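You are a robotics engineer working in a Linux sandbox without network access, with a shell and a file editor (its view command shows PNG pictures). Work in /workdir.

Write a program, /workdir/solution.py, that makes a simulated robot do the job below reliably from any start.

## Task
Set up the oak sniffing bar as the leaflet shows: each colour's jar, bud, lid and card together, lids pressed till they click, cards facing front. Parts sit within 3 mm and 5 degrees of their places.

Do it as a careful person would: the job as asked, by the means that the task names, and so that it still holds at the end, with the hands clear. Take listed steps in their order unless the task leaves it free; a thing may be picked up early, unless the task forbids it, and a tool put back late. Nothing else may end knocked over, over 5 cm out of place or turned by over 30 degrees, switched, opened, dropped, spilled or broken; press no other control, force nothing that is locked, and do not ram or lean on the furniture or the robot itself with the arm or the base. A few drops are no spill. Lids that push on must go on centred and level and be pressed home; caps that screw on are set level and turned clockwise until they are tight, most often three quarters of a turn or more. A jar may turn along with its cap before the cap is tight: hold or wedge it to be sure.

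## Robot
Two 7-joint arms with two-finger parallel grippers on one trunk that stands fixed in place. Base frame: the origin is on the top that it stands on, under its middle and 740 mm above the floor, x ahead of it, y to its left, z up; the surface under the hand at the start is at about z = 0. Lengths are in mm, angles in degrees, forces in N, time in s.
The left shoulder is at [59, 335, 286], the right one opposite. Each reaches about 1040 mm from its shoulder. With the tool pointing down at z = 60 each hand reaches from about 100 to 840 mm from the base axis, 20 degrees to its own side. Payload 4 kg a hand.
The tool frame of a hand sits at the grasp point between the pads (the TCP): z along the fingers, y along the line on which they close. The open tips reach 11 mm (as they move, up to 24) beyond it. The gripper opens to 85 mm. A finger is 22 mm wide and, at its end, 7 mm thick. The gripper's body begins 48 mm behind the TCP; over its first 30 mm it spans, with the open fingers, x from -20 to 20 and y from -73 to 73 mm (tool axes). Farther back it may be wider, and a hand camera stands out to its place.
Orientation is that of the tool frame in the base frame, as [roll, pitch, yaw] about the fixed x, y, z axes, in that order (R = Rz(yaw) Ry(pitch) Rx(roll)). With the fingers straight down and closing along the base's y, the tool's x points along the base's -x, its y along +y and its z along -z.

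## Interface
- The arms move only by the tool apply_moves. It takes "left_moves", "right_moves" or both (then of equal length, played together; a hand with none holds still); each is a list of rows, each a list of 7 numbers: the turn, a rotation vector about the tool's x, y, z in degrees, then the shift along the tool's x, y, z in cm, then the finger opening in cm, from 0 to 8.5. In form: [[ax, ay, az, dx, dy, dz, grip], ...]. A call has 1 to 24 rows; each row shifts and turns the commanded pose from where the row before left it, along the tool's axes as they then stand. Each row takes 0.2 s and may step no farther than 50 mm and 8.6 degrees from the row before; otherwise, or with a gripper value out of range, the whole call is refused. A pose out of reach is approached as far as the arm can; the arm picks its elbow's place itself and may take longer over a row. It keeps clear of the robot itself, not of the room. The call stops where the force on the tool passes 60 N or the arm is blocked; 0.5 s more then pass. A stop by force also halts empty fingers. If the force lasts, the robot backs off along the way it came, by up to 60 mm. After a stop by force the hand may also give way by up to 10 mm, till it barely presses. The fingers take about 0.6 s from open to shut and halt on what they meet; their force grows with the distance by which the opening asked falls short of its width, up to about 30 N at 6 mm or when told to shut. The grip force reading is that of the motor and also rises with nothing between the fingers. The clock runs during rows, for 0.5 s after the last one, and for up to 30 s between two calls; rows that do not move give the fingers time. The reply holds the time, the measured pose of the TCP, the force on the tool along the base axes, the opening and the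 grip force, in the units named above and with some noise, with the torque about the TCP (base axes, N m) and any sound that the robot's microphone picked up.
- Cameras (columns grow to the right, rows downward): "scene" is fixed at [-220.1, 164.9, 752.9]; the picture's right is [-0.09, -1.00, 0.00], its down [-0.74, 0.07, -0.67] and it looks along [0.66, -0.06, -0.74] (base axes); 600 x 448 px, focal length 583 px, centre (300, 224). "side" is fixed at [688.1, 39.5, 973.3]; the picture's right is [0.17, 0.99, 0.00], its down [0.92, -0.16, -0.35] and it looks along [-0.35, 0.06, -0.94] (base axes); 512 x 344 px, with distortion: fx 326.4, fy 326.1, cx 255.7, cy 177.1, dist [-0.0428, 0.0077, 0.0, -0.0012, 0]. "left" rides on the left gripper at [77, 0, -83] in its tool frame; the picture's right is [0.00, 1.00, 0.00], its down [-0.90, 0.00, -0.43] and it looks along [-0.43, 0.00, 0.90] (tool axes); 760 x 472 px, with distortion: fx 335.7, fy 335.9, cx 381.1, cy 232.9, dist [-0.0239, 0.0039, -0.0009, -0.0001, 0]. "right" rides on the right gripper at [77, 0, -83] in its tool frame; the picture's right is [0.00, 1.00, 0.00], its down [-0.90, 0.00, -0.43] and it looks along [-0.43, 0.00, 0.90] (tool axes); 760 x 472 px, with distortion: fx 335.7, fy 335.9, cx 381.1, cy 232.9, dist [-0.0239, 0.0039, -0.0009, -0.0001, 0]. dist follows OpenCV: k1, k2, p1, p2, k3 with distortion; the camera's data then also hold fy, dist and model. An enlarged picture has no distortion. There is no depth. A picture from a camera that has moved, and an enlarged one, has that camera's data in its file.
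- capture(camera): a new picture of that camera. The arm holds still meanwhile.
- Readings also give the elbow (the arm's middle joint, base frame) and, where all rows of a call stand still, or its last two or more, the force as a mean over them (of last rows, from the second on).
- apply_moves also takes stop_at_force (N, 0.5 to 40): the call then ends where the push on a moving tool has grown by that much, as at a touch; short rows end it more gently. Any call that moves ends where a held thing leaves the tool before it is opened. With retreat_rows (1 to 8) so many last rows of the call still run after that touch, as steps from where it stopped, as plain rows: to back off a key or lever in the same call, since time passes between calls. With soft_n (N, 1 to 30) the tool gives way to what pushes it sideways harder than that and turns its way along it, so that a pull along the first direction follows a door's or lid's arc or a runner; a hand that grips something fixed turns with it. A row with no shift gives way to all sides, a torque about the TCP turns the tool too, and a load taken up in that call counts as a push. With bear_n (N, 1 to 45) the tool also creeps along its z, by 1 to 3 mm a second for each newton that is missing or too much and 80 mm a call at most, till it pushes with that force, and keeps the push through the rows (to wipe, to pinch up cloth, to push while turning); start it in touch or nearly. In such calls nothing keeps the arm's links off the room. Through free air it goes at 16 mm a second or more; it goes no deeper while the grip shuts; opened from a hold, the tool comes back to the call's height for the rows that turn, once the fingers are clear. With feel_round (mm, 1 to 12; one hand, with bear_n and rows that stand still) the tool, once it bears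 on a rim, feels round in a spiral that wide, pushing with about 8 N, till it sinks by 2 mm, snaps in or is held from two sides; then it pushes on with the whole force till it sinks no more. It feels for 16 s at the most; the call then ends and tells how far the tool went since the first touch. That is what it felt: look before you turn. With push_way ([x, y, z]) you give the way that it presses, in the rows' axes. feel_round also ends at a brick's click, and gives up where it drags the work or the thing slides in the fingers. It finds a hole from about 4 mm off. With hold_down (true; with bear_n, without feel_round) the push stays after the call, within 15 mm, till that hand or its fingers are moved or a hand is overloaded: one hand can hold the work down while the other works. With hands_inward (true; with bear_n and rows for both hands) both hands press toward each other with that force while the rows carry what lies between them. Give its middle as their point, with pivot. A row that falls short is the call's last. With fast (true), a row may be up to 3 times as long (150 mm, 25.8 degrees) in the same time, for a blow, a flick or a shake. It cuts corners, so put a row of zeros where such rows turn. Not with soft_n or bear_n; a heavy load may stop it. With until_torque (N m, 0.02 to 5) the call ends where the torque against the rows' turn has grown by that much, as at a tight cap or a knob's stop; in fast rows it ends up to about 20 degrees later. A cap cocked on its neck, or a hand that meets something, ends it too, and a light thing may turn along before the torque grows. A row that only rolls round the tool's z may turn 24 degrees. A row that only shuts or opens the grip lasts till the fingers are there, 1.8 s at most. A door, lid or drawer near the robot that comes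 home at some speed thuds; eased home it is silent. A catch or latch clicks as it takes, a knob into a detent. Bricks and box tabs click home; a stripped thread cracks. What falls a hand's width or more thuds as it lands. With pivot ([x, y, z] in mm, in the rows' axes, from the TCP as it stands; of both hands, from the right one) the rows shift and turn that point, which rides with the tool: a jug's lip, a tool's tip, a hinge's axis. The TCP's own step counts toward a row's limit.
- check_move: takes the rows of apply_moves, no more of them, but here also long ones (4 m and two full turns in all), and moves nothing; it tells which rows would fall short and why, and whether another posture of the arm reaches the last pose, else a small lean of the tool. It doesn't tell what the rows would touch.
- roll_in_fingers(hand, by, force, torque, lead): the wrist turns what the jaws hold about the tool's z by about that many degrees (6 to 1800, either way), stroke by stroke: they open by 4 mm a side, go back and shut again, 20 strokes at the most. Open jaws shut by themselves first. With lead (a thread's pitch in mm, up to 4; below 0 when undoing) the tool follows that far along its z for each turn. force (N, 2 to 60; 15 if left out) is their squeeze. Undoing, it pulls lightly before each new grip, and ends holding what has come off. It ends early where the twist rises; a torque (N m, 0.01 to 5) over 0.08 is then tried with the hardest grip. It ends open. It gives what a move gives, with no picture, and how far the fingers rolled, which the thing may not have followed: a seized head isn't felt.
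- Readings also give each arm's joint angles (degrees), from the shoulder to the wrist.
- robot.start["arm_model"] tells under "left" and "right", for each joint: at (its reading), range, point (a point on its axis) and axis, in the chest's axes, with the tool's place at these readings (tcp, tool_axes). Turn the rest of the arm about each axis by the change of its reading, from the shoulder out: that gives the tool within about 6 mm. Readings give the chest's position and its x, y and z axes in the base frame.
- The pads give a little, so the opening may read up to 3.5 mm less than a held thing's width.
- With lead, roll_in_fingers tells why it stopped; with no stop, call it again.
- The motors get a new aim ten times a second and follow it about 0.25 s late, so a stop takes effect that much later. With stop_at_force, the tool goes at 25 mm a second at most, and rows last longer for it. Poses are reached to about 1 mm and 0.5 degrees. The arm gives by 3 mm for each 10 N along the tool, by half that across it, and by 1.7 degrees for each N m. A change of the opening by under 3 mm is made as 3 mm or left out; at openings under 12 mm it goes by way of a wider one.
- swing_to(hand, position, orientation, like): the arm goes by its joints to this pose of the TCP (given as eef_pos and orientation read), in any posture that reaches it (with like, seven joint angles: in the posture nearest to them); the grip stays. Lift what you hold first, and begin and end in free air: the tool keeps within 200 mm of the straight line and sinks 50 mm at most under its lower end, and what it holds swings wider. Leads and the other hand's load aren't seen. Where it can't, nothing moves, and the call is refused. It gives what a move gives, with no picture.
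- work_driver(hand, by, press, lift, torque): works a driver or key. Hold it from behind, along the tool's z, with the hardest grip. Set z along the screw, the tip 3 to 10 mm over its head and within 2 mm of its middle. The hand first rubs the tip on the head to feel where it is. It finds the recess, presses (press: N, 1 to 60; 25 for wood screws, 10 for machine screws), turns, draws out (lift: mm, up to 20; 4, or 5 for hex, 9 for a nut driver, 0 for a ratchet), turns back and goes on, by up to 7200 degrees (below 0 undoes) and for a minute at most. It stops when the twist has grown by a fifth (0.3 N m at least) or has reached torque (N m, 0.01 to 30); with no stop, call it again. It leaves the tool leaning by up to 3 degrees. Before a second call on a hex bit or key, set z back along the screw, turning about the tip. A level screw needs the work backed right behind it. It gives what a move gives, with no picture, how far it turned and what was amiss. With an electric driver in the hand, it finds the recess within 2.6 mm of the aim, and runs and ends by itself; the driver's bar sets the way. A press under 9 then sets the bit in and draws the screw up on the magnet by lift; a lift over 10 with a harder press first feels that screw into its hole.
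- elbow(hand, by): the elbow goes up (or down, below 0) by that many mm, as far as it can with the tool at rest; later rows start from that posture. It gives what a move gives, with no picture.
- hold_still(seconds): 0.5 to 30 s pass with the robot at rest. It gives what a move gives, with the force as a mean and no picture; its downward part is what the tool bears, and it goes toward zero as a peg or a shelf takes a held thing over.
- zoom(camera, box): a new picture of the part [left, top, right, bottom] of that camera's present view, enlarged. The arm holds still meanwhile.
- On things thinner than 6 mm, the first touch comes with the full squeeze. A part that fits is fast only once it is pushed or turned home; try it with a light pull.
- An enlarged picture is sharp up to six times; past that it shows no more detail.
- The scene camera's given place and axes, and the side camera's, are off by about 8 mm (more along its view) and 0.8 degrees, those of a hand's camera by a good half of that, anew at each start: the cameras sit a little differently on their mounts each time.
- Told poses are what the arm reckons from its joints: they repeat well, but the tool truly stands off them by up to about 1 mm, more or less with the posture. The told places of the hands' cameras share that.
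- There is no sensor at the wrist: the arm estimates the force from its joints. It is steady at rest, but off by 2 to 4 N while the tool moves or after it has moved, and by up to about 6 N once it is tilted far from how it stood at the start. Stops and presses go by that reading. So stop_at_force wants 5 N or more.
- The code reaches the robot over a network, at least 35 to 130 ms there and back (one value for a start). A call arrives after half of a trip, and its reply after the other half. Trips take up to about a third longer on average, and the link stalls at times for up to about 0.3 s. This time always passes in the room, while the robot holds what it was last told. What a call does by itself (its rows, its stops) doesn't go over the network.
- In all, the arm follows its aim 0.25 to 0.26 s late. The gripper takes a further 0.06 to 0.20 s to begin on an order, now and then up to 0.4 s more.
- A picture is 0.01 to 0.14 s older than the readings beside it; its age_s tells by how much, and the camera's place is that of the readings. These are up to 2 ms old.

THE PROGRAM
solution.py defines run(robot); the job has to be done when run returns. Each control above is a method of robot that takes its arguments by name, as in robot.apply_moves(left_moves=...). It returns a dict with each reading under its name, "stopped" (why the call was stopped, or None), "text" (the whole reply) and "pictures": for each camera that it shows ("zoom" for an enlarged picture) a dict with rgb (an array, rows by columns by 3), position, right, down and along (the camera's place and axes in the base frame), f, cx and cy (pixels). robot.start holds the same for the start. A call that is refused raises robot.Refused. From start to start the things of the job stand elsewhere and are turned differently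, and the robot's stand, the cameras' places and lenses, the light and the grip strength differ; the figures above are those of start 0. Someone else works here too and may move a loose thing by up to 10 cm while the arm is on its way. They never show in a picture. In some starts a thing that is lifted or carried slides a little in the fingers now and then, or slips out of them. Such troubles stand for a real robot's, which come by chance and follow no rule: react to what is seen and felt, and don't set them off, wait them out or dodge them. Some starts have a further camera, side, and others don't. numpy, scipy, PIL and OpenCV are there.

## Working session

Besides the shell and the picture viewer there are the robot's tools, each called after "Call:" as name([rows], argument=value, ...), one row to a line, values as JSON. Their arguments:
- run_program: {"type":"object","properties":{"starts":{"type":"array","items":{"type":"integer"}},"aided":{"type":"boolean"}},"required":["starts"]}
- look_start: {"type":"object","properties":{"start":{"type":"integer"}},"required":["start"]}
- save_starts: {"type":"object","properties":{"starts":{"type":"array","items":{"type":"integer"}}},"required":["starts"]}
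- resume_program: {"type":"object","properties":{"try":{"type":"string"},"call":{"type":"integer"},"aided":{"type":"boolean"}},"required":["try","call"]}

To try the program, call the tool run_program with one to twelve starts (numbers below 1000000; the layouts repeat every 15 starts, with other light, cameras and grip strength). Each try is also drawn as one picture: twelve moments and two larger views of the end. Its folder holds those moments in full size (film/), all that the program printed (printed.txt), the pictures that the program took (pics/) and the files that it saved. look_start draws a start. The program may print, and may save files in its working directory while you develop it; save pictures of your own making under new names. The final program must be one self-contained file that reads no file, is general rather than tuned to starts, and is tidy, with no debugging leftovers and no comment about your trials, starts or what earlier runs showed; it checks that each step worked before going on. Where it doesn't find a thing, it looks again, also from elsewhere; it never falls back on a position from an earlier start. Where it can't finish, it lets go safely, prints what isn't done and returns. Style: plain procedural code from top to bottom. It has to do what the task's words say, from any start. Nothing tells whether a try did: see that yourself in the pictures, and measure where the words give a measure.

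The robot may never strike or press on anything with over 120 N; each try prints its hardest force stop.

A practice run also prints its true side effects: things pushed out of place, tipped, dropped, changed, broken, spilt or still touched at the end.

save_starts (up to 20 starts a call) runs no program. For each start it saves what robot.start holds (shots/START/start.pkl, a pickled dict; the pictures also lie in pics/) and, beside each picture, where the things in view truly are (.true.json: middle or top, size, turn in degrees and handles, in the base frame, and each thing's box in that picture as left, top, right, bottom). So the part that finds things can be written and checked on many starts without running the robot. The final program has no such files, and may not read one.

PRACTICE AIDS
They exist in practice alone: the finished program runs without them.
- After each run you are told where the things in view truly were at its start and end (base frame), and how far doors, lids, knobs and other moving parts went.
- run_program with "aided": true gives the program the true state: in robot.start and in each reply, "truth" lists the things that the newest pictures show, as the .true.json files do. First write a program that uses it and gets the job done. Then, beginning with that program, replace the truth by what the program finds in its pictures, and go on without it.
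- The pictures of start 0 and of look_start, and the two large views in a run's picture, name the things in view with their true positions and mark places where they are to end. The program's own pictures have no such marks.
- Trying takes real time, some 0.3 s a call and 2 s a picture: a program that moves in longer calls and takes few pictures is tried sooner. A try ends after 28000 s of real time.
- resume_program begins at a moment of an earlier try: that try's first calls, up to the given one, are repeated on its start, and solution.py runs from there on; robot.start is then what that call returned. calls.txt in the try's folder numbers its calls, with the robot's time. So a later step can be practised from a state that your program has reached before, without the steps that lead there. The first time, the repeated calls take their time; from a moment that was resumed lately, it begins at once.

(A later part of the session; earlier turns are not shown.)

Call:
resume_program(try="031_start3", call=205, aided=true)

```text
start 3: the program ran to its end; ended at 372 s after 87 calls; force stops 0; side effects: sb bud purple broken; picture: runs/033_start3/film.png
truly, at the start (base frame, mm): oak jar bar middle [302.0, -53.0, 14.0], turned -64.0 degrees; green sniffing jar middle [-6.0, 116.0, 26.0], turned -29.0 degrees; green bud middle [336.0, -415.0, 14.0], turned 14.0 degrees; green name card middle [528.0, -175.0, 63.0], turned -9.0 degrees; orange sniffing jar middle [136.0, 130.0, 26.0], turned -39.0 degrees; orange bud middle [297.0, -327.0, 14.0], turned 28.0 degrees; orange name card middle [534.0, -138.0, 63.0], turned -9.0 degrees; purple sniffing jar middle [93.0, -53.0, 26.0], turned -45.0 degrees; purple bud middle [316.0, -371.0,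 14.0], turned 42.0 degrees; purple name card middle [522.0, -213.0, 63.0], turned -9.0 degrees; green lens lid middle [297.0, 169.0, 8.0], turned -51.0 degrees; orange lens lid middle [53.0, 188.0, 8.0], turned -53.0 degrees; purple lens lid middle [150.0, 260.0, 8.0], turned -56.0 degrees; leaflet middle [509.0, 195.0, 133.0], turned -49.0 degrees; card holder middle [528.0, -177.0, 13.0], turned -9.0 degrees; sample tray middle [316.0, -371.0, 4.0], turned -66.0 degrees
truly, at the end (base frame, mm): oak jar bar middle [302.0, -53.0, 14.0], turned -64.0 degrees; green sniffing jar middle [252.0, 29.0, 41.0], turned -62.0 degrees; green bud middle [252.0, 29.0, 45.0], turned 117.0 degrees; green name card middle [528.0, -175.0, 63.0], turned -9.0 degrees; orange sniffing jar middle [295.0, -56.0, 41.0], turned -102.0 degrees; orange bud middle [299.0, -56.0, 45.0], turned 115.0 degrees; orange name card middle [534.0, -138.0, 63.0], turned -9.0 degrees; purple sniffing jar middle [338.0, -142.0, 41.0], turned -108.0 degrees; purple bud middle [316.0, -371.0, 14.0], turned 44.0 degrees; purple name card middle [522.0, -213.0, 63.0], turned -9.0 degrees; green lens lid middle [297.0, 169.0, 8.0], turned -51.0 degrees; orange lens lid middle [53.0, 188.0, 8.0], turned -53.0 degrees; purple lens lid middle [150.0, 260.0, 8.0], turned -56.0 degrees; sample tray middle [316.0, -371.0, 4.0], turned -66.0 degrees; card holder middle [528.0, -177.0, 13.0], turned -9.0 degrees
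[ 316.  -370.8   33.5 -136.2    0.    -0.1]
0 33.9 [-0.4, -0.3, 0.5] ['20.4/0.0 t0 z14', '20.4/0.1 t0 z14', '20.4/0.0 t0 z14', '20.4/0.1 t0 z14', '20.4/0.0 t0 z14']
-2 31.7 [-0.3, -0.8, -0.6] ['20.4/0.0 t0 z14', '20.4/0.1 t0 z14', '20.4/0.1 t0 z14', '20.4/0.1 t0 z14', '20.4/0.0 t0 z14']
-3.5 29.3 [1.0, -1.8, 0.6] ['20.4/0.1 t0 z14', '20.4/0.1 t0 z14', '20.4/0.0 t0 z14', '20.4/0.1 t0 z14', '20.4/0.0 t0 z14']
0 33.8 [1.7, -2.3, 0.5] ['20.4/0.1 t0 z14', '20.4/0.0 t0 z14', '20.4/0.0 t0 z14', '20.4/0.1 t0 z14', '20.4/0.1 t0 z14']
2 35.5 [1.6, -0.5, -0.2] ['20.4/0.0 t0 z14', '20.4/0.1 t0 z14', '20.4/0.1 t0 z14', '20.4/0.2 t0 z14', '20.4/0.1 t0 z14']
```

```bash
cd /workdir && ls dev runs | head -120 && wc -l dev/p*.py && cat dev/p1_head.py dev/p2_move.py
```

```text
dev:
base0.py
c1.py
cam.py
consts.txt
e1.py
e2.py
e3.py
e4.py
e5.py
e6.py
e7.py
e8.py
e9.py
geo1.pkl
geo1.py
go.py
hook.py
lay.py
m1.png
m2.png
mk.sh
mont.py
off.py
p1_head.py
p2_move.py
p3a_view.py
p3b_find.py
p3c_fit.py
p3d_look.py
p4_steps.py
restore.py
spy.py
stub.py
sub.py
t1.py
t2.py
t3.py
x1.py
x2.py

runs:
002_start0
003_start14
003_start6
004_start11
004_start14
004_start8
006_start11
007_start11
008_start7
009_start7
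010_start7
011_start7
012_start7
013_start7
014_start7
015_start7
016_start7
017_start7
018_start7
019_start7
020_start11
020_start13
021_start0
021_start12
021_start28
021_start29
021_start3
021_start8
022_start1
022_start2
023_start1
024_start1
025_start1
026_start1
027_start1
028_start1
029_start10
029_start16
029_start17
029_start4
029_start5
029_start9
030_start0
030_start3
031_start0
031_start3
032_start3
033_start3
  127 dev/p1_head.py
  246 dev/p2_move.py
   49 dev/p3a_view.py
   96 dev/p3b_find.py
  120 dev/p3c_fit.py
  154 dev/p3d_look.py
  185 dev/p4_steps.py
  977 total
"""Sets up the oak sniffing bar in the leaflet's order: jars, buds, lids, cards.

Lengths are in mm and angles in degrees. A pose is [x, y, z, yaw, pitch, roll] in the base frame.
A thing's pose is that of the middle of its underside; its front faces its own -y.
A hand's pose is that of its TCP, with z up along the wrist, y along the closing line and the camera towards -x.
"""
from types import SimpleNamespace

import cv2
import numpy as np
from scipy.optimize import least_squares
from scipy.spatial.transform import Rotation

COLOURS = ("green", "orange", "purple")
SIDE = {"left": 1, "right": -1}
HAND_TO_TOOL = np.diag([-1.0, 1.0, -1.0])
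SHOULDER_X, SHOULDER_Y, WRIST_LENGTH = 60, 330, 309

BAR_TOP, STATION_PITCH, BUD_ON_TRAY, CARD_IN_HOLDER = 26, 96, 4, 5
SEATS = {"jar": (-8, 15), "bud": (-8, 35), "lid": (-8, 61), "card": (42, 15)}
ROUND = ("jar", "lid")
WIDTH = {"jar": 50, "bud": 21, "lid": 56, "card": 3}
HEIGHT = {"jar": 52, "bud": 19, "lid": 16, "card": 115}
TIP_HEIGHT = {"jar": 25, "bud": 6, "lid": 3, "card": 88}
OPEN = {"jar": 68, "bud": 34, "lid": 72, "card": 22}
ENTRY = {"jar": 11, "bud": 32, "lid": 6, "card": 11}

# Solids: pose of the middle, half sizes, and the radius by which the outline is rounded outwards.
SHAPES = {
    "jar": [((0, 0, 26, 0, 0, 0), (0, 0, 26), 25)],
    "bud": [((0, 0, 10, 0, 0, 0), (6, 0, 10), 11)],
    "lid": [((0, 0, 8, 0, 0, 0), (0, 0, 8), 28)],
    "card": [((0, 0, 58, 0, 0, 0), (35, 3, 58), 0)],
    "bar": [((0, 0, 13, 0, 0, 0), (150, 62, 14), 0)],
    "holder": [((0, 0, 13, 0, 0, 0), (46, 50, 13), 0)],
    "leaflet": [((0, -29, 133, 0, 0, -27), (210, 4, 149), 8), ((0, 67, 133, 0, 0, 12.5), (210, 4, 136), 8),
                ((0, 20, 50, 0, 0, 0), (210, 70, 50), 0)],
    "robot": [((0, 0, 30, 0, 0, 0), (0, 0, 30), 50), ((-20, 0, 80, 0, 0, 0), (90, 28, 32), 0),
              ((-70, 0, 405, 0, -15, 0), (0, 0, 320), 24),
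              ((60, 330, 170, 0, 0, 0), (0, 0, 170), 52), ((60, -330, 170, 0, 0, 0), (0, 0, 170), 52)],
}

# Tints: range of hue, range of saturation, least brightness, and the mix of red, green and blue that marks an edge.
TINTS = {
    "green": ((67, 143), (0.25, 2), 0.12, (-1, 1.3, -0.3)),
    "orange": ((-9, 26), (0.45, 2), 0.12, (1, -1, 0)),
    "purple": ((240, 296), (0.25, 2), 0.12, (0.2, -1.2, 1)),
    "oak": ((25, 41), (0.42, 2), 0.12, (1, 0, -1)),
    "amber": ((12, 40), (0.6, 2), 0.12, (1, 0, -1)),
    "white": ((-9, 369), (-1, 0.42), 0.25, (0, 0, 1)),
}

# The search for a thing: the grid and the turns on which it begins, and the score that counts as a find.
SEARCH = {"bar": (9, range(0, 360, 6), 0.6), "leaflet": (12, range(0, 360, 6), 0.6),
          "holder": (8, range(0, 180, 12), 0.5), "jar": (5, range(1), 0.68), "lid": (4, range(1), 0.8),
          "bud": (3, range(0, 180, 20), 0.84), "card": (4, range(0, 360, 6), 0.75)}

# Poses of the left hand from which to look over the table; the right hand mirrors them.
LOOKOUTS = [(260, 170, 430, 170), (450, 170, 430, 0)]
MORE_LOOKOUTS = [(430, 330, 430, 90), (600, 120, 430, -110), (330, 60, 430, -80)]

# How many points of its edges must agree with a picture for a thing to count as measured.
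AGREEING = {"bar": 55, "jar": 24, "lid": 40, "card": 65}

S = SimpleNamespace()


class Trouble(Exception):
    """A step did not work out."""


# ---------------------------------------------------------------- geometry

def pose(*values):
    return np.array(list(values) + [0] * (6 - len(values)), float)


def axes(p):
    return Rotation.from_euler("ZYX", p[3:], degrees=True).as_matrix()


def pose_of(position, rotation):
    return np.r_[position, Rotation.from_matrix(rotation).as_euler("ZYX", degrees=True)]


def to_world(p, points):
    return np.asarray(points, float) @ axes(p).T + p[:3]


def to_local(p, points):
    return (np.asarray(points, float) - p[:3]) @ axes(p)


def compose(p, q):
    return pose_of(to_world(p, q[:3]), axes(p) @ axes(q))


def inverse(p):
    return pose_of(to_local(p, [0, 0, 0]), axes(p).T)


def raised(p, height):
    return p + pose(0, 0, height)


def wrap(angle):
    return (angle + 180) % 360 - 180


def lattice(xs, ys, zs):
    return np.stack(np.meshgrid(xs, ys, zs, indexing="ij"), -1).reshape(-1, 3).astype(float)


def circle(radius, z, count=24):
    a = np.arange(count) * 2 * np.pi / count
    return np.c_[radius * np.cos(a), radius * np.sin(a), np.full(count, z)]


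def station(colour):
    return (COLOURS.index(colour) - 1) * STATION_PITCH


def seat(kind, colour):
    """Where a part belongs, by the bar's latest pose."""
    return compose(S.places["bar", None], pose(station(colour), *SEATS[kind]))


# ---------------------------------------------------------------- moving

def command(name, **arguments):
    try:
        reply = getattr(S.robot, name)(**arguments)
    except S.robot.Refused as refusal:
        raise Trouble(f"{name} was refused: {refusal}")
    if "left_eef_pos" in reply:
        S.readings = reply
    S.clicks += "snap" in str(reply.get("heard"))
    return reply


def reading(hand, name):
    return S.readings[f"{hand}_{name}"]


def hand_pose(hand):
    tool = Rotation.from_euler("xyz", reading(hand, "orientation"), degrees=True).as_matrix()
    return pose_of(reading(hand, "eef_pos"), tool @ HAND_TO_TOOL)


def between(start, goals, step, turn):
    """Poses from start through the goals, no farther apart than step and turn."""
    poses = [start]
    for goal in goals:
        change = goal - poses[-1]
        count = int(max(np.linalg.norm(change[:3]) / step, np.abs(change[3:]).sum() / turn)) + 1
        poses += list(np.linspace(poses[-1], goal, count + 1)[1:])
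    return poses


def rows_along(hand, goals, step, turn):
    poses = between(hand_pose(hand), goals, step, turn)
    rows = []
    for a, b in zip(poses, poses[1:]):
        tool = axes(a) @ HAND_TO_TOOL
        spin = Rotation.from_matrix(tool.T @ axes(b) @ HAND_TO_TOOL).as_rotvec(degrees=True)
        rows.append(np.r_[spin, (b - a)[:3] @ tool / 10, S.opening[hand] / 10].tolist())
    return rows


def play(hand, rows, **options):
    for first in range(0, len(rows), 24):
        reply = command("apply_moves", **{hand + "_moves": rows[first:first + 24]}, **options)
        if reply["stopped"]:
            break
    return reply


def still(hand, count=1, **options):
    return play(hand, [[0, 0, 0, 0, 0, 0, S.opening[hand] / 10]] * count, **options)


def set_opening(hand, opening):
    S.opening[hand] = opening
    still(hand, 2)


def shift(hand, goal, step=30, **options):
    """A straight move that turns the hand the short way round."""
    now = hand_pose(hand)
    goal = pose(*goal[:3], now[3] + wrap(goal[3] - now[3]), *goal[4:])
    return play(hand, rows_along(hand, [goal], step, 6), **options)


def lift(hand, height, step=20):
    goal = raised(hand_pose(hand), height)
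    if shift(hand, goal, step)["stopped"] and (S.load[hand] or shift(hand, goal, step)["stopped"]):
        raise Trouble("the hand lost its load or was stopped on its way up")


def lower(hand, z, force, step=4):
    """Goes straight down to z or to a touch; tells how far above z the hand stays."""
    now = hand_pose(hand)
    shift(hand, raised(now, z - now[2]), step, stop_at_force=force)
    return hand_pose(hand)[2] - z


def settle(hand, goal, point=(0, 0, 0), within=0.5):
    """Moves to a nearby pose until the given point of the hand is within so much of its place."""
    for _ in range(5):
        error = to_world(hand_pose(hand), point) - to_world(goal, point)
        if np.hypot(*error[:2]) < within and abs(error[2]) < 2 and abs(wrap(hand_pose(hand)[3] - goal[3])) < 0.5:
            return
        shift(hand, goal, 10)


# ---------------------------------------------------------------- keeping clear

def finger_reach(opening):
    """How far the fingertips reach below the TCP."""
    return np.sqrt(57 ** 2 - (opening / 2 - 6.3) ** 2) - 33


def hand_points(opening):
    """Points on the outside of the fingers, the gripper, its camera and the wrist."""
    tip, half = -finger_reach(opening), opening / 2
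    outline = [(11, half, tip), (11, half + 7, tip), (11, half + 14, tip + 14), (14, half + 19, tip + 30),
               (18, half + 26, tip + 46), (20, 56 + opening / 5, 48), (20, 56 + opening / 5, 70)]
    parts = [lattice((-x, 0, x), (-y, y), [z]) for x, y, z in outline]
    parts += [lattice((-20, 20), (-30, 0, 30), [50]), lattice((-102, -80, -58), (-25, 0, 25), (60, 90, 125)),
              lattice([68], (-30, 0, 30), (90, 120, 150))]
    return np.vstack(parts + [circle(50, z, 12) for z in range(80, 340, 32)])


def load_points(hand):
    """Points on what the hand holds, in the hand's frame."""
    if S.load[hand] is None:
        return np.zeros((0, 3))
    kind, grasp = S.load[hand]
    middle, half, radius = SHAPES[kind][0]
    core = lattice(*[np.unique([-h, 0, h]) for h in half]) + middle[:3]
    return to_world(grasp, (core[:, None] + circle(radius, 0, 8)).reshape(-1, 3))


def solids(ignore=()):
    things = {**S.places, **{part: seat(*part) for part in S.done}, ("robot", None): pose()}
    return [(compose(place, pose(*middle)), half, radius) for name, place in things.items() if name not in ignore
            for middle, half, radius in SHAPES[name[0]]]


def clearance(poses, points, obstacles):
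    cloud = np.vstack([to_world(p, points) for p in poses])
    least = np.inf
    for middle, half, radius in obstacles:
        out = np.maximum(np.abs(to_local(middle, cloud)) - half, 0)
        least = min(least, np.hypot(np.maximum(np.hypot(out[:, 0], out[:, 1]) - radius, 0), out[:, 2]).min())
    return least


def polar(hand, point):
    """Distance and bearing from the hand's shoulder."""
    x, y = point[0] - SHOULDER_X, point[1] - SIDE[hand] * SHOULDER_Y
    return np.array([np.hypot(x, y), np.degrees(np.arctan2(y, x))])


def wrist_polar(hand, p):
    return polar(hand, to_world(p, (0, 0, WRIST_LENGTH)))


def unwrapped(hand, goal):
    """The goal with its yaw on the turn that keeps the arm's last joint in range, and that joint's angle there."""
    now = hand_pose(hand)
    swing = wrist_polar(hand, goal)[1] - wrist_polar(hand, now)[1]
    neutral = now[3] + swing + SIDE[hand] * reading(hand, "joint angles")[6]
    twist = wrap(goal[3] - neutral)
    return pose(*goal[:3], neutral + twist, *goal[4:]), abs(twist)


def route(hand, goal, below=0):
    """Poses that lead up, round the shoulder and down to the goal, or None. The arm must also reach below it."""
    now, goal = hand_pose(hand), unwrapped(hand, goal)[0]
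    points = np.vstack([hand_points(S.opening[hand]), load_points(hand)])
    lowest = 88 - min((points @ axes(p)[2]).min() for p in (now, goal))
    sweep = np.linspace(now, goal, 7)
    distance, bearing = np.linspace(polar(hand, now), polar(hand, goal), 7).T
    arc = sweep.copy()
    arc[:, 0] = SHOULDER_X + distance * np.cos(np.radians(bearing))
    arc[:, 1] = SIDE[hand] * SHOULDER_Y + distance * np.sin(np.radians(bearing))
    obstacles, tries = solids(), 0
    margin = min(18, clearance([raised(p, max(lowest - p[2], 0)) for p in (now, goal)], points, obstacles) - 1)
    for floor in lowest + np.array([0, 25, 50, 90, 140, 210]):
        for way in (sweep.copy(), arc.copy()):
            way[:, 2] = np.maximum(way[:, 2], floor)
            if clearance(between(way[0], way[1:], 15, 10), points, obstacles) < max(margin, 4):
                continue
            rows = rows_along(hand, [*way, goal, raised(goal, -below)], 400, 90)
            if "short" not in command("check_move", **{hand + "_moves": rows})["text"]:
                return [*way, goal]
            tries += 1
            if tries == 4:
                return None
    return None


def follow(hand, way):
    reply = play(hand, rows_along(hand, way + way[-1:], 40, 8))
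    if reply["stopped"]:
        raise Trouble(reply["stopped"])
    now = hand_pose(hand)
    if np.linalg.norm(now[:3] - way[-1][:3]) > 12 or abs(wrap(now[3] - way[-1][3])) > 4:
        raise Trouble("the arm fell short of its goal")


def travel(hand, goal):
    """Takes the hand to the goal if there is a clear way; tells whether it did."""
    use(hand)
    way = route(hand, goal)
    if way:
        follow(hand, way)
    return bool(way)


def unwind(hand):
    """Brings a raised arm into its elbow-up posture in front of its shoulder."""
    command("swing_to", hand=hand, position=[400, SIDE[hand] * SHOULDER_Y, 430], orientation=[180, 0, 0],
            like=[0, 10, 0, 70, 0, 100, 0])


def park(hand):
    way = route(hand, pose(230, SIDE[hand] * 590, 450, 180 + SIDE[hand] * 57))
    if not way:
        lift(hand, 430 - hand_pose(hand)[2], 40)
        unwind(hand)
        way = route(hand, pose(230, SIDE[hand] * 590, 450, 180 + SIDE[hand] * 57))
    if way:
        follow(hand, way)


def use(hand):
    """One arm works at a time; the other waits at its side."""
    if S.active != hand:
        park(S.active)
        S.active = hand


def usable_hands():
    """The hands that may go to work, the active one first."""
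    return [S.active] if S.load[S.active] else sorted(SIDE, key=lambda hand: hand != S.active)


def approach(options, opening, above, ignore, hands=None):
    """Takes a hand to so much above the best of the poses that it can reach; tells the hand and that pose."""
    points, obstacles = hand_points(opening), solids(ignore)
    hands = hands or usable_hands()
    ranked = []
    for option in options:
        room = clearance([raised(option, z) for z in np.linspace(0, above, 6)], points, obstacles)
        for hand in hands:
            if room > 3 and 248 < wrist_polar(hand, option)[0] < 700:
                strain = max(unwrapped(hand, option)[1] - 100, 0) / 8 + abs(option[4]) / 2
                ranked.append((strain + 60 / min(room, 20) + 6 * (hand != S.active), hand, option))
    ranked.sort(key=lambda entry: entry[0])
    for first in range(0, min(len(ranked), 90), 10):
        for _, hand, option in sorted(ranked[first:first + 10], key=lambda entry: entry[1] != ranked[first][1]):
            use(hand)
            if S.load[hand] is None:
                S.opening[hand] = opening
            way = route(hand, raised(option, above), above)
            if way:
                follow(hand, way)
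                return hand, option
    raise Trouble("no hand finds a clear way there")
```

```bash
cd /workdir && cat dev/p4_steps.py dev/hook.py dev/spy.py dev/mk.sh
```

```text
# ---------------------------------------------------------------- the steps

def grasps(kind, place):
    """Hand poses that hold a thing standing at this place."""
    turns = range(0, 360, 15) if kind in ROUND else (0, 180)
    tips = [pose(0, 0, max(TIP_HEIGHT[kind], 2.5 + 11 * abs(np.sin(np.radians(pitch)))), turn, pitch)
            for pitch in (0, 10, 20, 30, -10) for turn in turns]
    return [compose(compose(place, tip), pose(0, 0, finger_reach(WIDTH[kind]))) for tip in tips]


def holds(hand, kind):
    return abs(reading(hand, "finger_gap") - WIDTH[kind]) < 3 and reading(hand, "finger_force") > 0.3


def check_hold(hand):
    if not holds(hand, S.load[hand][0]):
        raise Trouble("it has slipped out of the fingers")


def grip(hand, kind):
    """Shuts the fingers; on a bud they shut anew, a little further each time, until they just bear."""
    if kind != "bud":
        return set_opening(hand, 0)
    for opening in np.arange(20.4, 18, -0.25):
        set_opening(hand, max(S.opening[hand], 25))
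        set_opening(hand, opening)
        if reading(hand, "finger_force") > 0.8:
            break


def fetch(kind, colour):
    """Picks a part up; tells with which hand."""
    part = kind, colour
    hands = [hand for hand in usable_hands() if kind in ROUND or polar(hand, seat(*part))[0] > 255]
    for _ in range(5):
        place = S.places[part]
        hand, goal = approach(grasps(kind, place), OPEN[kind], 90, [part], hands)
        grasp = compose(inverse(goal), place)
        for height in (HEIGHT[kind] - TIP_HEIGHT[kind] + 16, 0):
            S.places[part] = spot(look(hand), kind, colour)
            if np.linalg.norm((S.places[part] - place)[:3]) > 12 or abs(wrap(S.places[part][3] - place[3])) > 20:
                break
            goal = compose(S.places[part], inverse(grasp))
            settle(hand, raised(goal, height or hand_pose(hand)[2] - goal[2]))
        else:
            break
    else:
        raise Trouble("it does not stay in its place")
    if lower(hand, goal[2], 8) > 3:
        raise Trouble("the fingers met something")
    grip(hand, kind)
    if not holds(hand, kind):
        raise Trouble("the grip missed")
    S.origin = S.places.pop(part)
    grasp = compose(inverse(hand_pose(hand)), S.origin)
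    S.load[hand] = kind, grasp
    lift(hand, 40)
    check_hold(hand)
    return hand


def aim(hand, kind, colour, height):
    """Brings the held part to so much above its seat, by pictures that show both; tells the hand's pose at the seat."""
    for _ in range(5):
        check_hold(hand)
        view = look(hand)
        refit_bar(view)
        if kind != "bud":
            refit_load(view, colour)
        now, target = compose(hand_pose(hand), S.load[hand][1]), seat(kind, colour)
        if kind in ROUND:
            target[3] = now[3]
        elif kind == "bud":
            target[3] += 180 * round(wrap(now[3] - target[3]) / 180)
        goal = compose(target, inverse(S.load[hand][1]))
        error = raised(target, height) - now
        if np.hypot(*error[:2]) < 0.6 and abs(error[2]) < 3 and abs(wrap(error[3])) < 0.5:
            break
        settle(hand, raised(goal, height), S.load[hand][1][:3], 0.4)
    return goal


def put(hand, kind, colour):
    """Carries the held part to its seat, sets it in and lets go."""
    turns = range(0, 360, 15) if kind in ROUND else (0, 180) if kind == "bud" else (0,)
    options = [compose(seat(kind, colour) + pose(0, 0, 0, turn), inverse(S.load[hand][1])) for turn in turns]
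    approach(options, WIDTH[kind], ENTRY[kind] + 45, [(other, colour) for other in SEATS], [hand])
    for _ in range(5):
        goal = aim(hand, kind, colour, ENTRY[kind] + 8)
        if kind == "bud":
            lower(hand, goal[2] + 22 + 11 * abs(np.sin(np.radians(goal[4]))), 6, 2)
            break
        if lower(hand, goal[2] - 4, 8, 3) < 7:
            break
        lift(hand, 10)
    else:
        raise Trouble("it does not go in")
    check_hold(hand)
    if kind == "bud":
        set_opening(hand, 24.3)
        set_opening(hand, 16)
    else:
        if kind == "card":
            shift(hand, raised(hand_pose(hand), 0.5))
        set_opening(hand, OPEN[kind])
    S.load[hand], S.places[kind, colour] = None, seat(kind, colour)
    lift(hand, 60)


def sits(view, kind, colour):
    """Tells whether a part is seen in its seat."""
    refit_bar(view)
    if kind == "bud":
        return True
    place = measure(view, kind, colour, seat(kind, colour), 12)
    if place is None:
        raise Trouble("it is not seen in its seat")
    S.places[kind, colour] = seat(kind, colour) if kind == "card" else place
    return np.hypot(*to_local(seat(kind, colour), to_world(place, (0, 0, HEIGHT[kind] / 2)))[:2]) < 2.3


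def press(colour):
    """Presses a lid down with both fingertips, harder each time, until it clicks."""
    options = [seat("lid", colour) + pose(0, 0, 16 + finger_reach(38), turn) for turn in range(0, 360, 15)]
    hand, goal = approach(options, 38, 30, [(other, colour) for other in SEATS])
    refit_bar(look(hand))
    goal[:2] = seat("lid", colour)[:2]
    settle(hand, raised(goal, 8))
    if 1 < lower(hand, goal[2] - 3, 6, 2) < 6.5:
        for force in (15, 25, 35, 45):
            if S.clicks == 0:
                still(hand, 5, bear_n=force)
    lift(hand, 50)
    if S.clicks == 0:
        raise Trouble("it does not click")


def recover(kind, colour):
    """Frees the hand after a trouble, and finds the part again."""
    hand = S.active
    if S.load[hand] and holds(hand, kind):
        goal = compose(S.origin, inverse(S.load[hand][1]))
        approach([goal], WIDTH[kind], 40, [("holder", None)], [hand])
        settle(hand, raised(goal, 25))
        lower(hand, goal[2], 6, 3)
    S.load[hand] = None
    last = S.places.pop((kind, colour), hand_pose(hand))
    set_opening(hand, max(OPEN[kind], S.opening[hand]))
    lift(hand, 60)
    find(look_down(last, 260), kind, colour, CARD_IN_HOLDER if kind == "card" else 0)


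def set_up(kind, colour):
    for _ in range(6):
        try:
            hand = fetch(kind, colour)
            S.clicks = 0
            put(hand, kind, colour)
            if sits(look(hand), kind, colour):
                if kind == "lid":
                    press(colour)
                del S.places[kind, colour]
                S.done.add((kind, colour))
                return
        except Trouble as trouble:
            note(kind, colour, trouble)
            recover(kind, colour)


def run(robot):
    S.robot, S.readings, S.active, S.clicks = robot, robot.start, "right", 0
    S.opening, S.load, S.mount = dict.fromkeys(SIDE, 85), dict.fromkeys(SIDE), dict.fromkeys(SIDE, pose())
    S.places, S.done = {}, set()
    for hand in SIDE:
        lift(hand, 430 - hand_pose(hand)[2], 40)
    for hand in SIDE:
        unwind(hand)
    survey()
    for kind in SEATS:
        for colour in COLOURS:
            try:
                set_up(kind, colour)
            except Trouble as trouble:
                print(f"Not done: the {colour} {kind} ({trouble})")
    park(S.active)


import pickle, time, inspect
np.set_printoptions(suppress=True,precision=2,linewidth=200)
LOG=[]; CALLS=[]; TRUE={}; COUNT={}
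_command=command
def command(name,**a):
    r=_command(name,**a); COUNT[name]=COUNT.get(name,0)+1; COUNT['n']=COUNT.get('n',0)+1
    for t in r.get('truth') or []: TRUE[t['name']]=t
    if name in('capture','zoom'):
        p=dict(r['pictures'][a['camera'] if name=='capture' else 'zoom']); h=a['camera']
        p.update(cam=h,tag=getattr(S,'tag',''),zoom=name=='zoom',truth=dict(TRUE),n=COUNT['n'],mount=getattr(S,'mount',{}).get(h),places=dict(S.places),done=set(S.done))
        if h in SIDE: p.update(hand=hand_pose(h),gap=reading(h,'finger_gap'),load=S.load[h])
        p['jpg']=cv2.imencode('.jpg',p.pop('rgb'),[cv2.IMWRITE_JPEG_QUALITY,97,cv2.IMWRITE_JPEG_SAMPLING_FACTOR,cv2.IMWRITE_JPEG_SAMPLING_FACTOR_444])[1]
        LOG.append(p)
    h=getattr(S,'active','right'); R=S.readings
    CALLS.append('%d %s %s %s gap %.1f/%.1f ask %.1f F%s %s %s %s'%(COUNT['n'],'<'.join(f.function for f in inspect.stack(0)[2:6]),h[0],hand_pose(h).round(1),reading(h,'finger_gap'),reading(h,'finger_force'),S.opening[h],reading(h,'ft_force'),(r.get('stopped') or '')[:60],r.get('heard') or '',r['text'][:150].replace('\n',' ') if name=='check_move' else ''))
    if name=='check_move': S.why=r['text']
    elif r.get('stopped') and ('stop_at_force' not in a or 'left the' in r['stopped']) and (any(S.load.values()) or 'left the' not in r['stopped']): print('  !! stopped',COUNT['n'],r['stopped'][:70])
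    if r.get('heard') not in(None,'snap'): print('  heard',COUNT['n'],r['heard'])
    return r
NAMES={'jar':'%s sniffing jar','bud':'%s bud','lid':'%s lens lid','card':'%s name card','bar':'oak jar bar','holder':'card holder','leaflet':'leaflet'}
def true_pose(kind,colour=None,T=None):
    n=NAMES[kind]; t=(T or TRUE).get(n%colour if colour else n)
    return None if t is None else pose(*t['centre'][:2],t['foot_top_z'][0],t['yaw'])
def save_log(): pickle.dump(LOG,open('log.pkl','wb')); open('trace.txt','w').write('\n'.join(CALLS))


import inspect
def note(*a): print('TROUBLE',COUNT['n'],*a)
def tr(k,c):
    t=TRUE.get(NAMES[k]%c if c else NAMES[k]); return t
LAST={}
def watch():
    for n,t in TRUE.items():
        o=LAST.get(n)
        if o and (np.linalg.norm(np.subtract(o['centre'],t['centre']))>3.5 or abs(wrap(o['yaw']-t['yaw']))>6) and n!=getattr(S,'cur',''):
            print('  MOVED',COUNT['n'],n,o['centre'],o['yaw'],'->',t['centre'],t['yaw'],t['tilt'])
        LAST[n]=t
_look=look
def look(hand):
    S.tag=inspect.stack()[1].function; v=_look(hand); watch(); return v
_survey=survey
def survey():
    _survey()
    for (k,c),p in S.places.items():
        t=true_pose(k,c)
        if t is not None and (np.linalg.norm((p-t)[:2])>9 or k in('bar','card') and abs(wrap(p[3]-t[3]))>5): print('  survey',k,c,(p-t)[:4].round(0))
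    if COUNT['capture']!=21: print('  survey pictures',COUNT['capture'])
_grip=grip
def grip(hand,kind):
    n=COUNT['n']; _grip(hand,kind)
    if kind=='bud': S.info='g%d:%.1f/%.1f'%((COUNT['n']-n)//2,reading(hand,'finger_gap'),reading(hand,'finger_force'))
_fetch=fetch
def fetch(k,c):
    S.info=''; h=_fetch(k,c); S.cur=NAMES[k]%c; return h
_lower=lower
def lower(hand,z,force,step=4):
    r=_lower(hand,z,force,step)
    if inspect.stack()[1].function=='put':
        if S.load[hand][0]=='bud': S.info+=' f%.1f'%reading(hand,'finger_force')
        elif r>=7: print('  blocked',COUNT['n'],S.load[hand][0],round(r-4,1))
    return r
_sits=sits
def sits(v,k,c):
    r=None
    try:
        r=_sits(v,k,c); return r
    finally:
        t=tr(k,c); S.cur=''
        if t:
            s=compose(true_pose('bar'),pose(station(c),*SEATS[k])); d=to_local(s,t['centre'])-[0,0,HEIGHT[k]/2]
            if k not in ROUND or abs(d).max()>2.2 or not r: print(k,c[0],d.round(0).astype(int),'y%d'%(wrap(2*(t['yaw']-s[3]))/2),'t%d'%t['tilt'],v.hand[0],COUNT['n'],'' if r else 'REDO',S.info)
        elif not r: print(k,c,'REDO',COUNT['n'])
_run=run
def run(robot):
    for t in robot.start.get('truth',[]): TRUE[t['name']]=t
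    try: _run(robot)
    finally:
        save_log(); print(COUNT['n'],S.readings['clock'])
cd /workdir; cat dev/p[1-4]*.py dev/hook.py dev/spy.py > solution.py; python -c "import solution"
```

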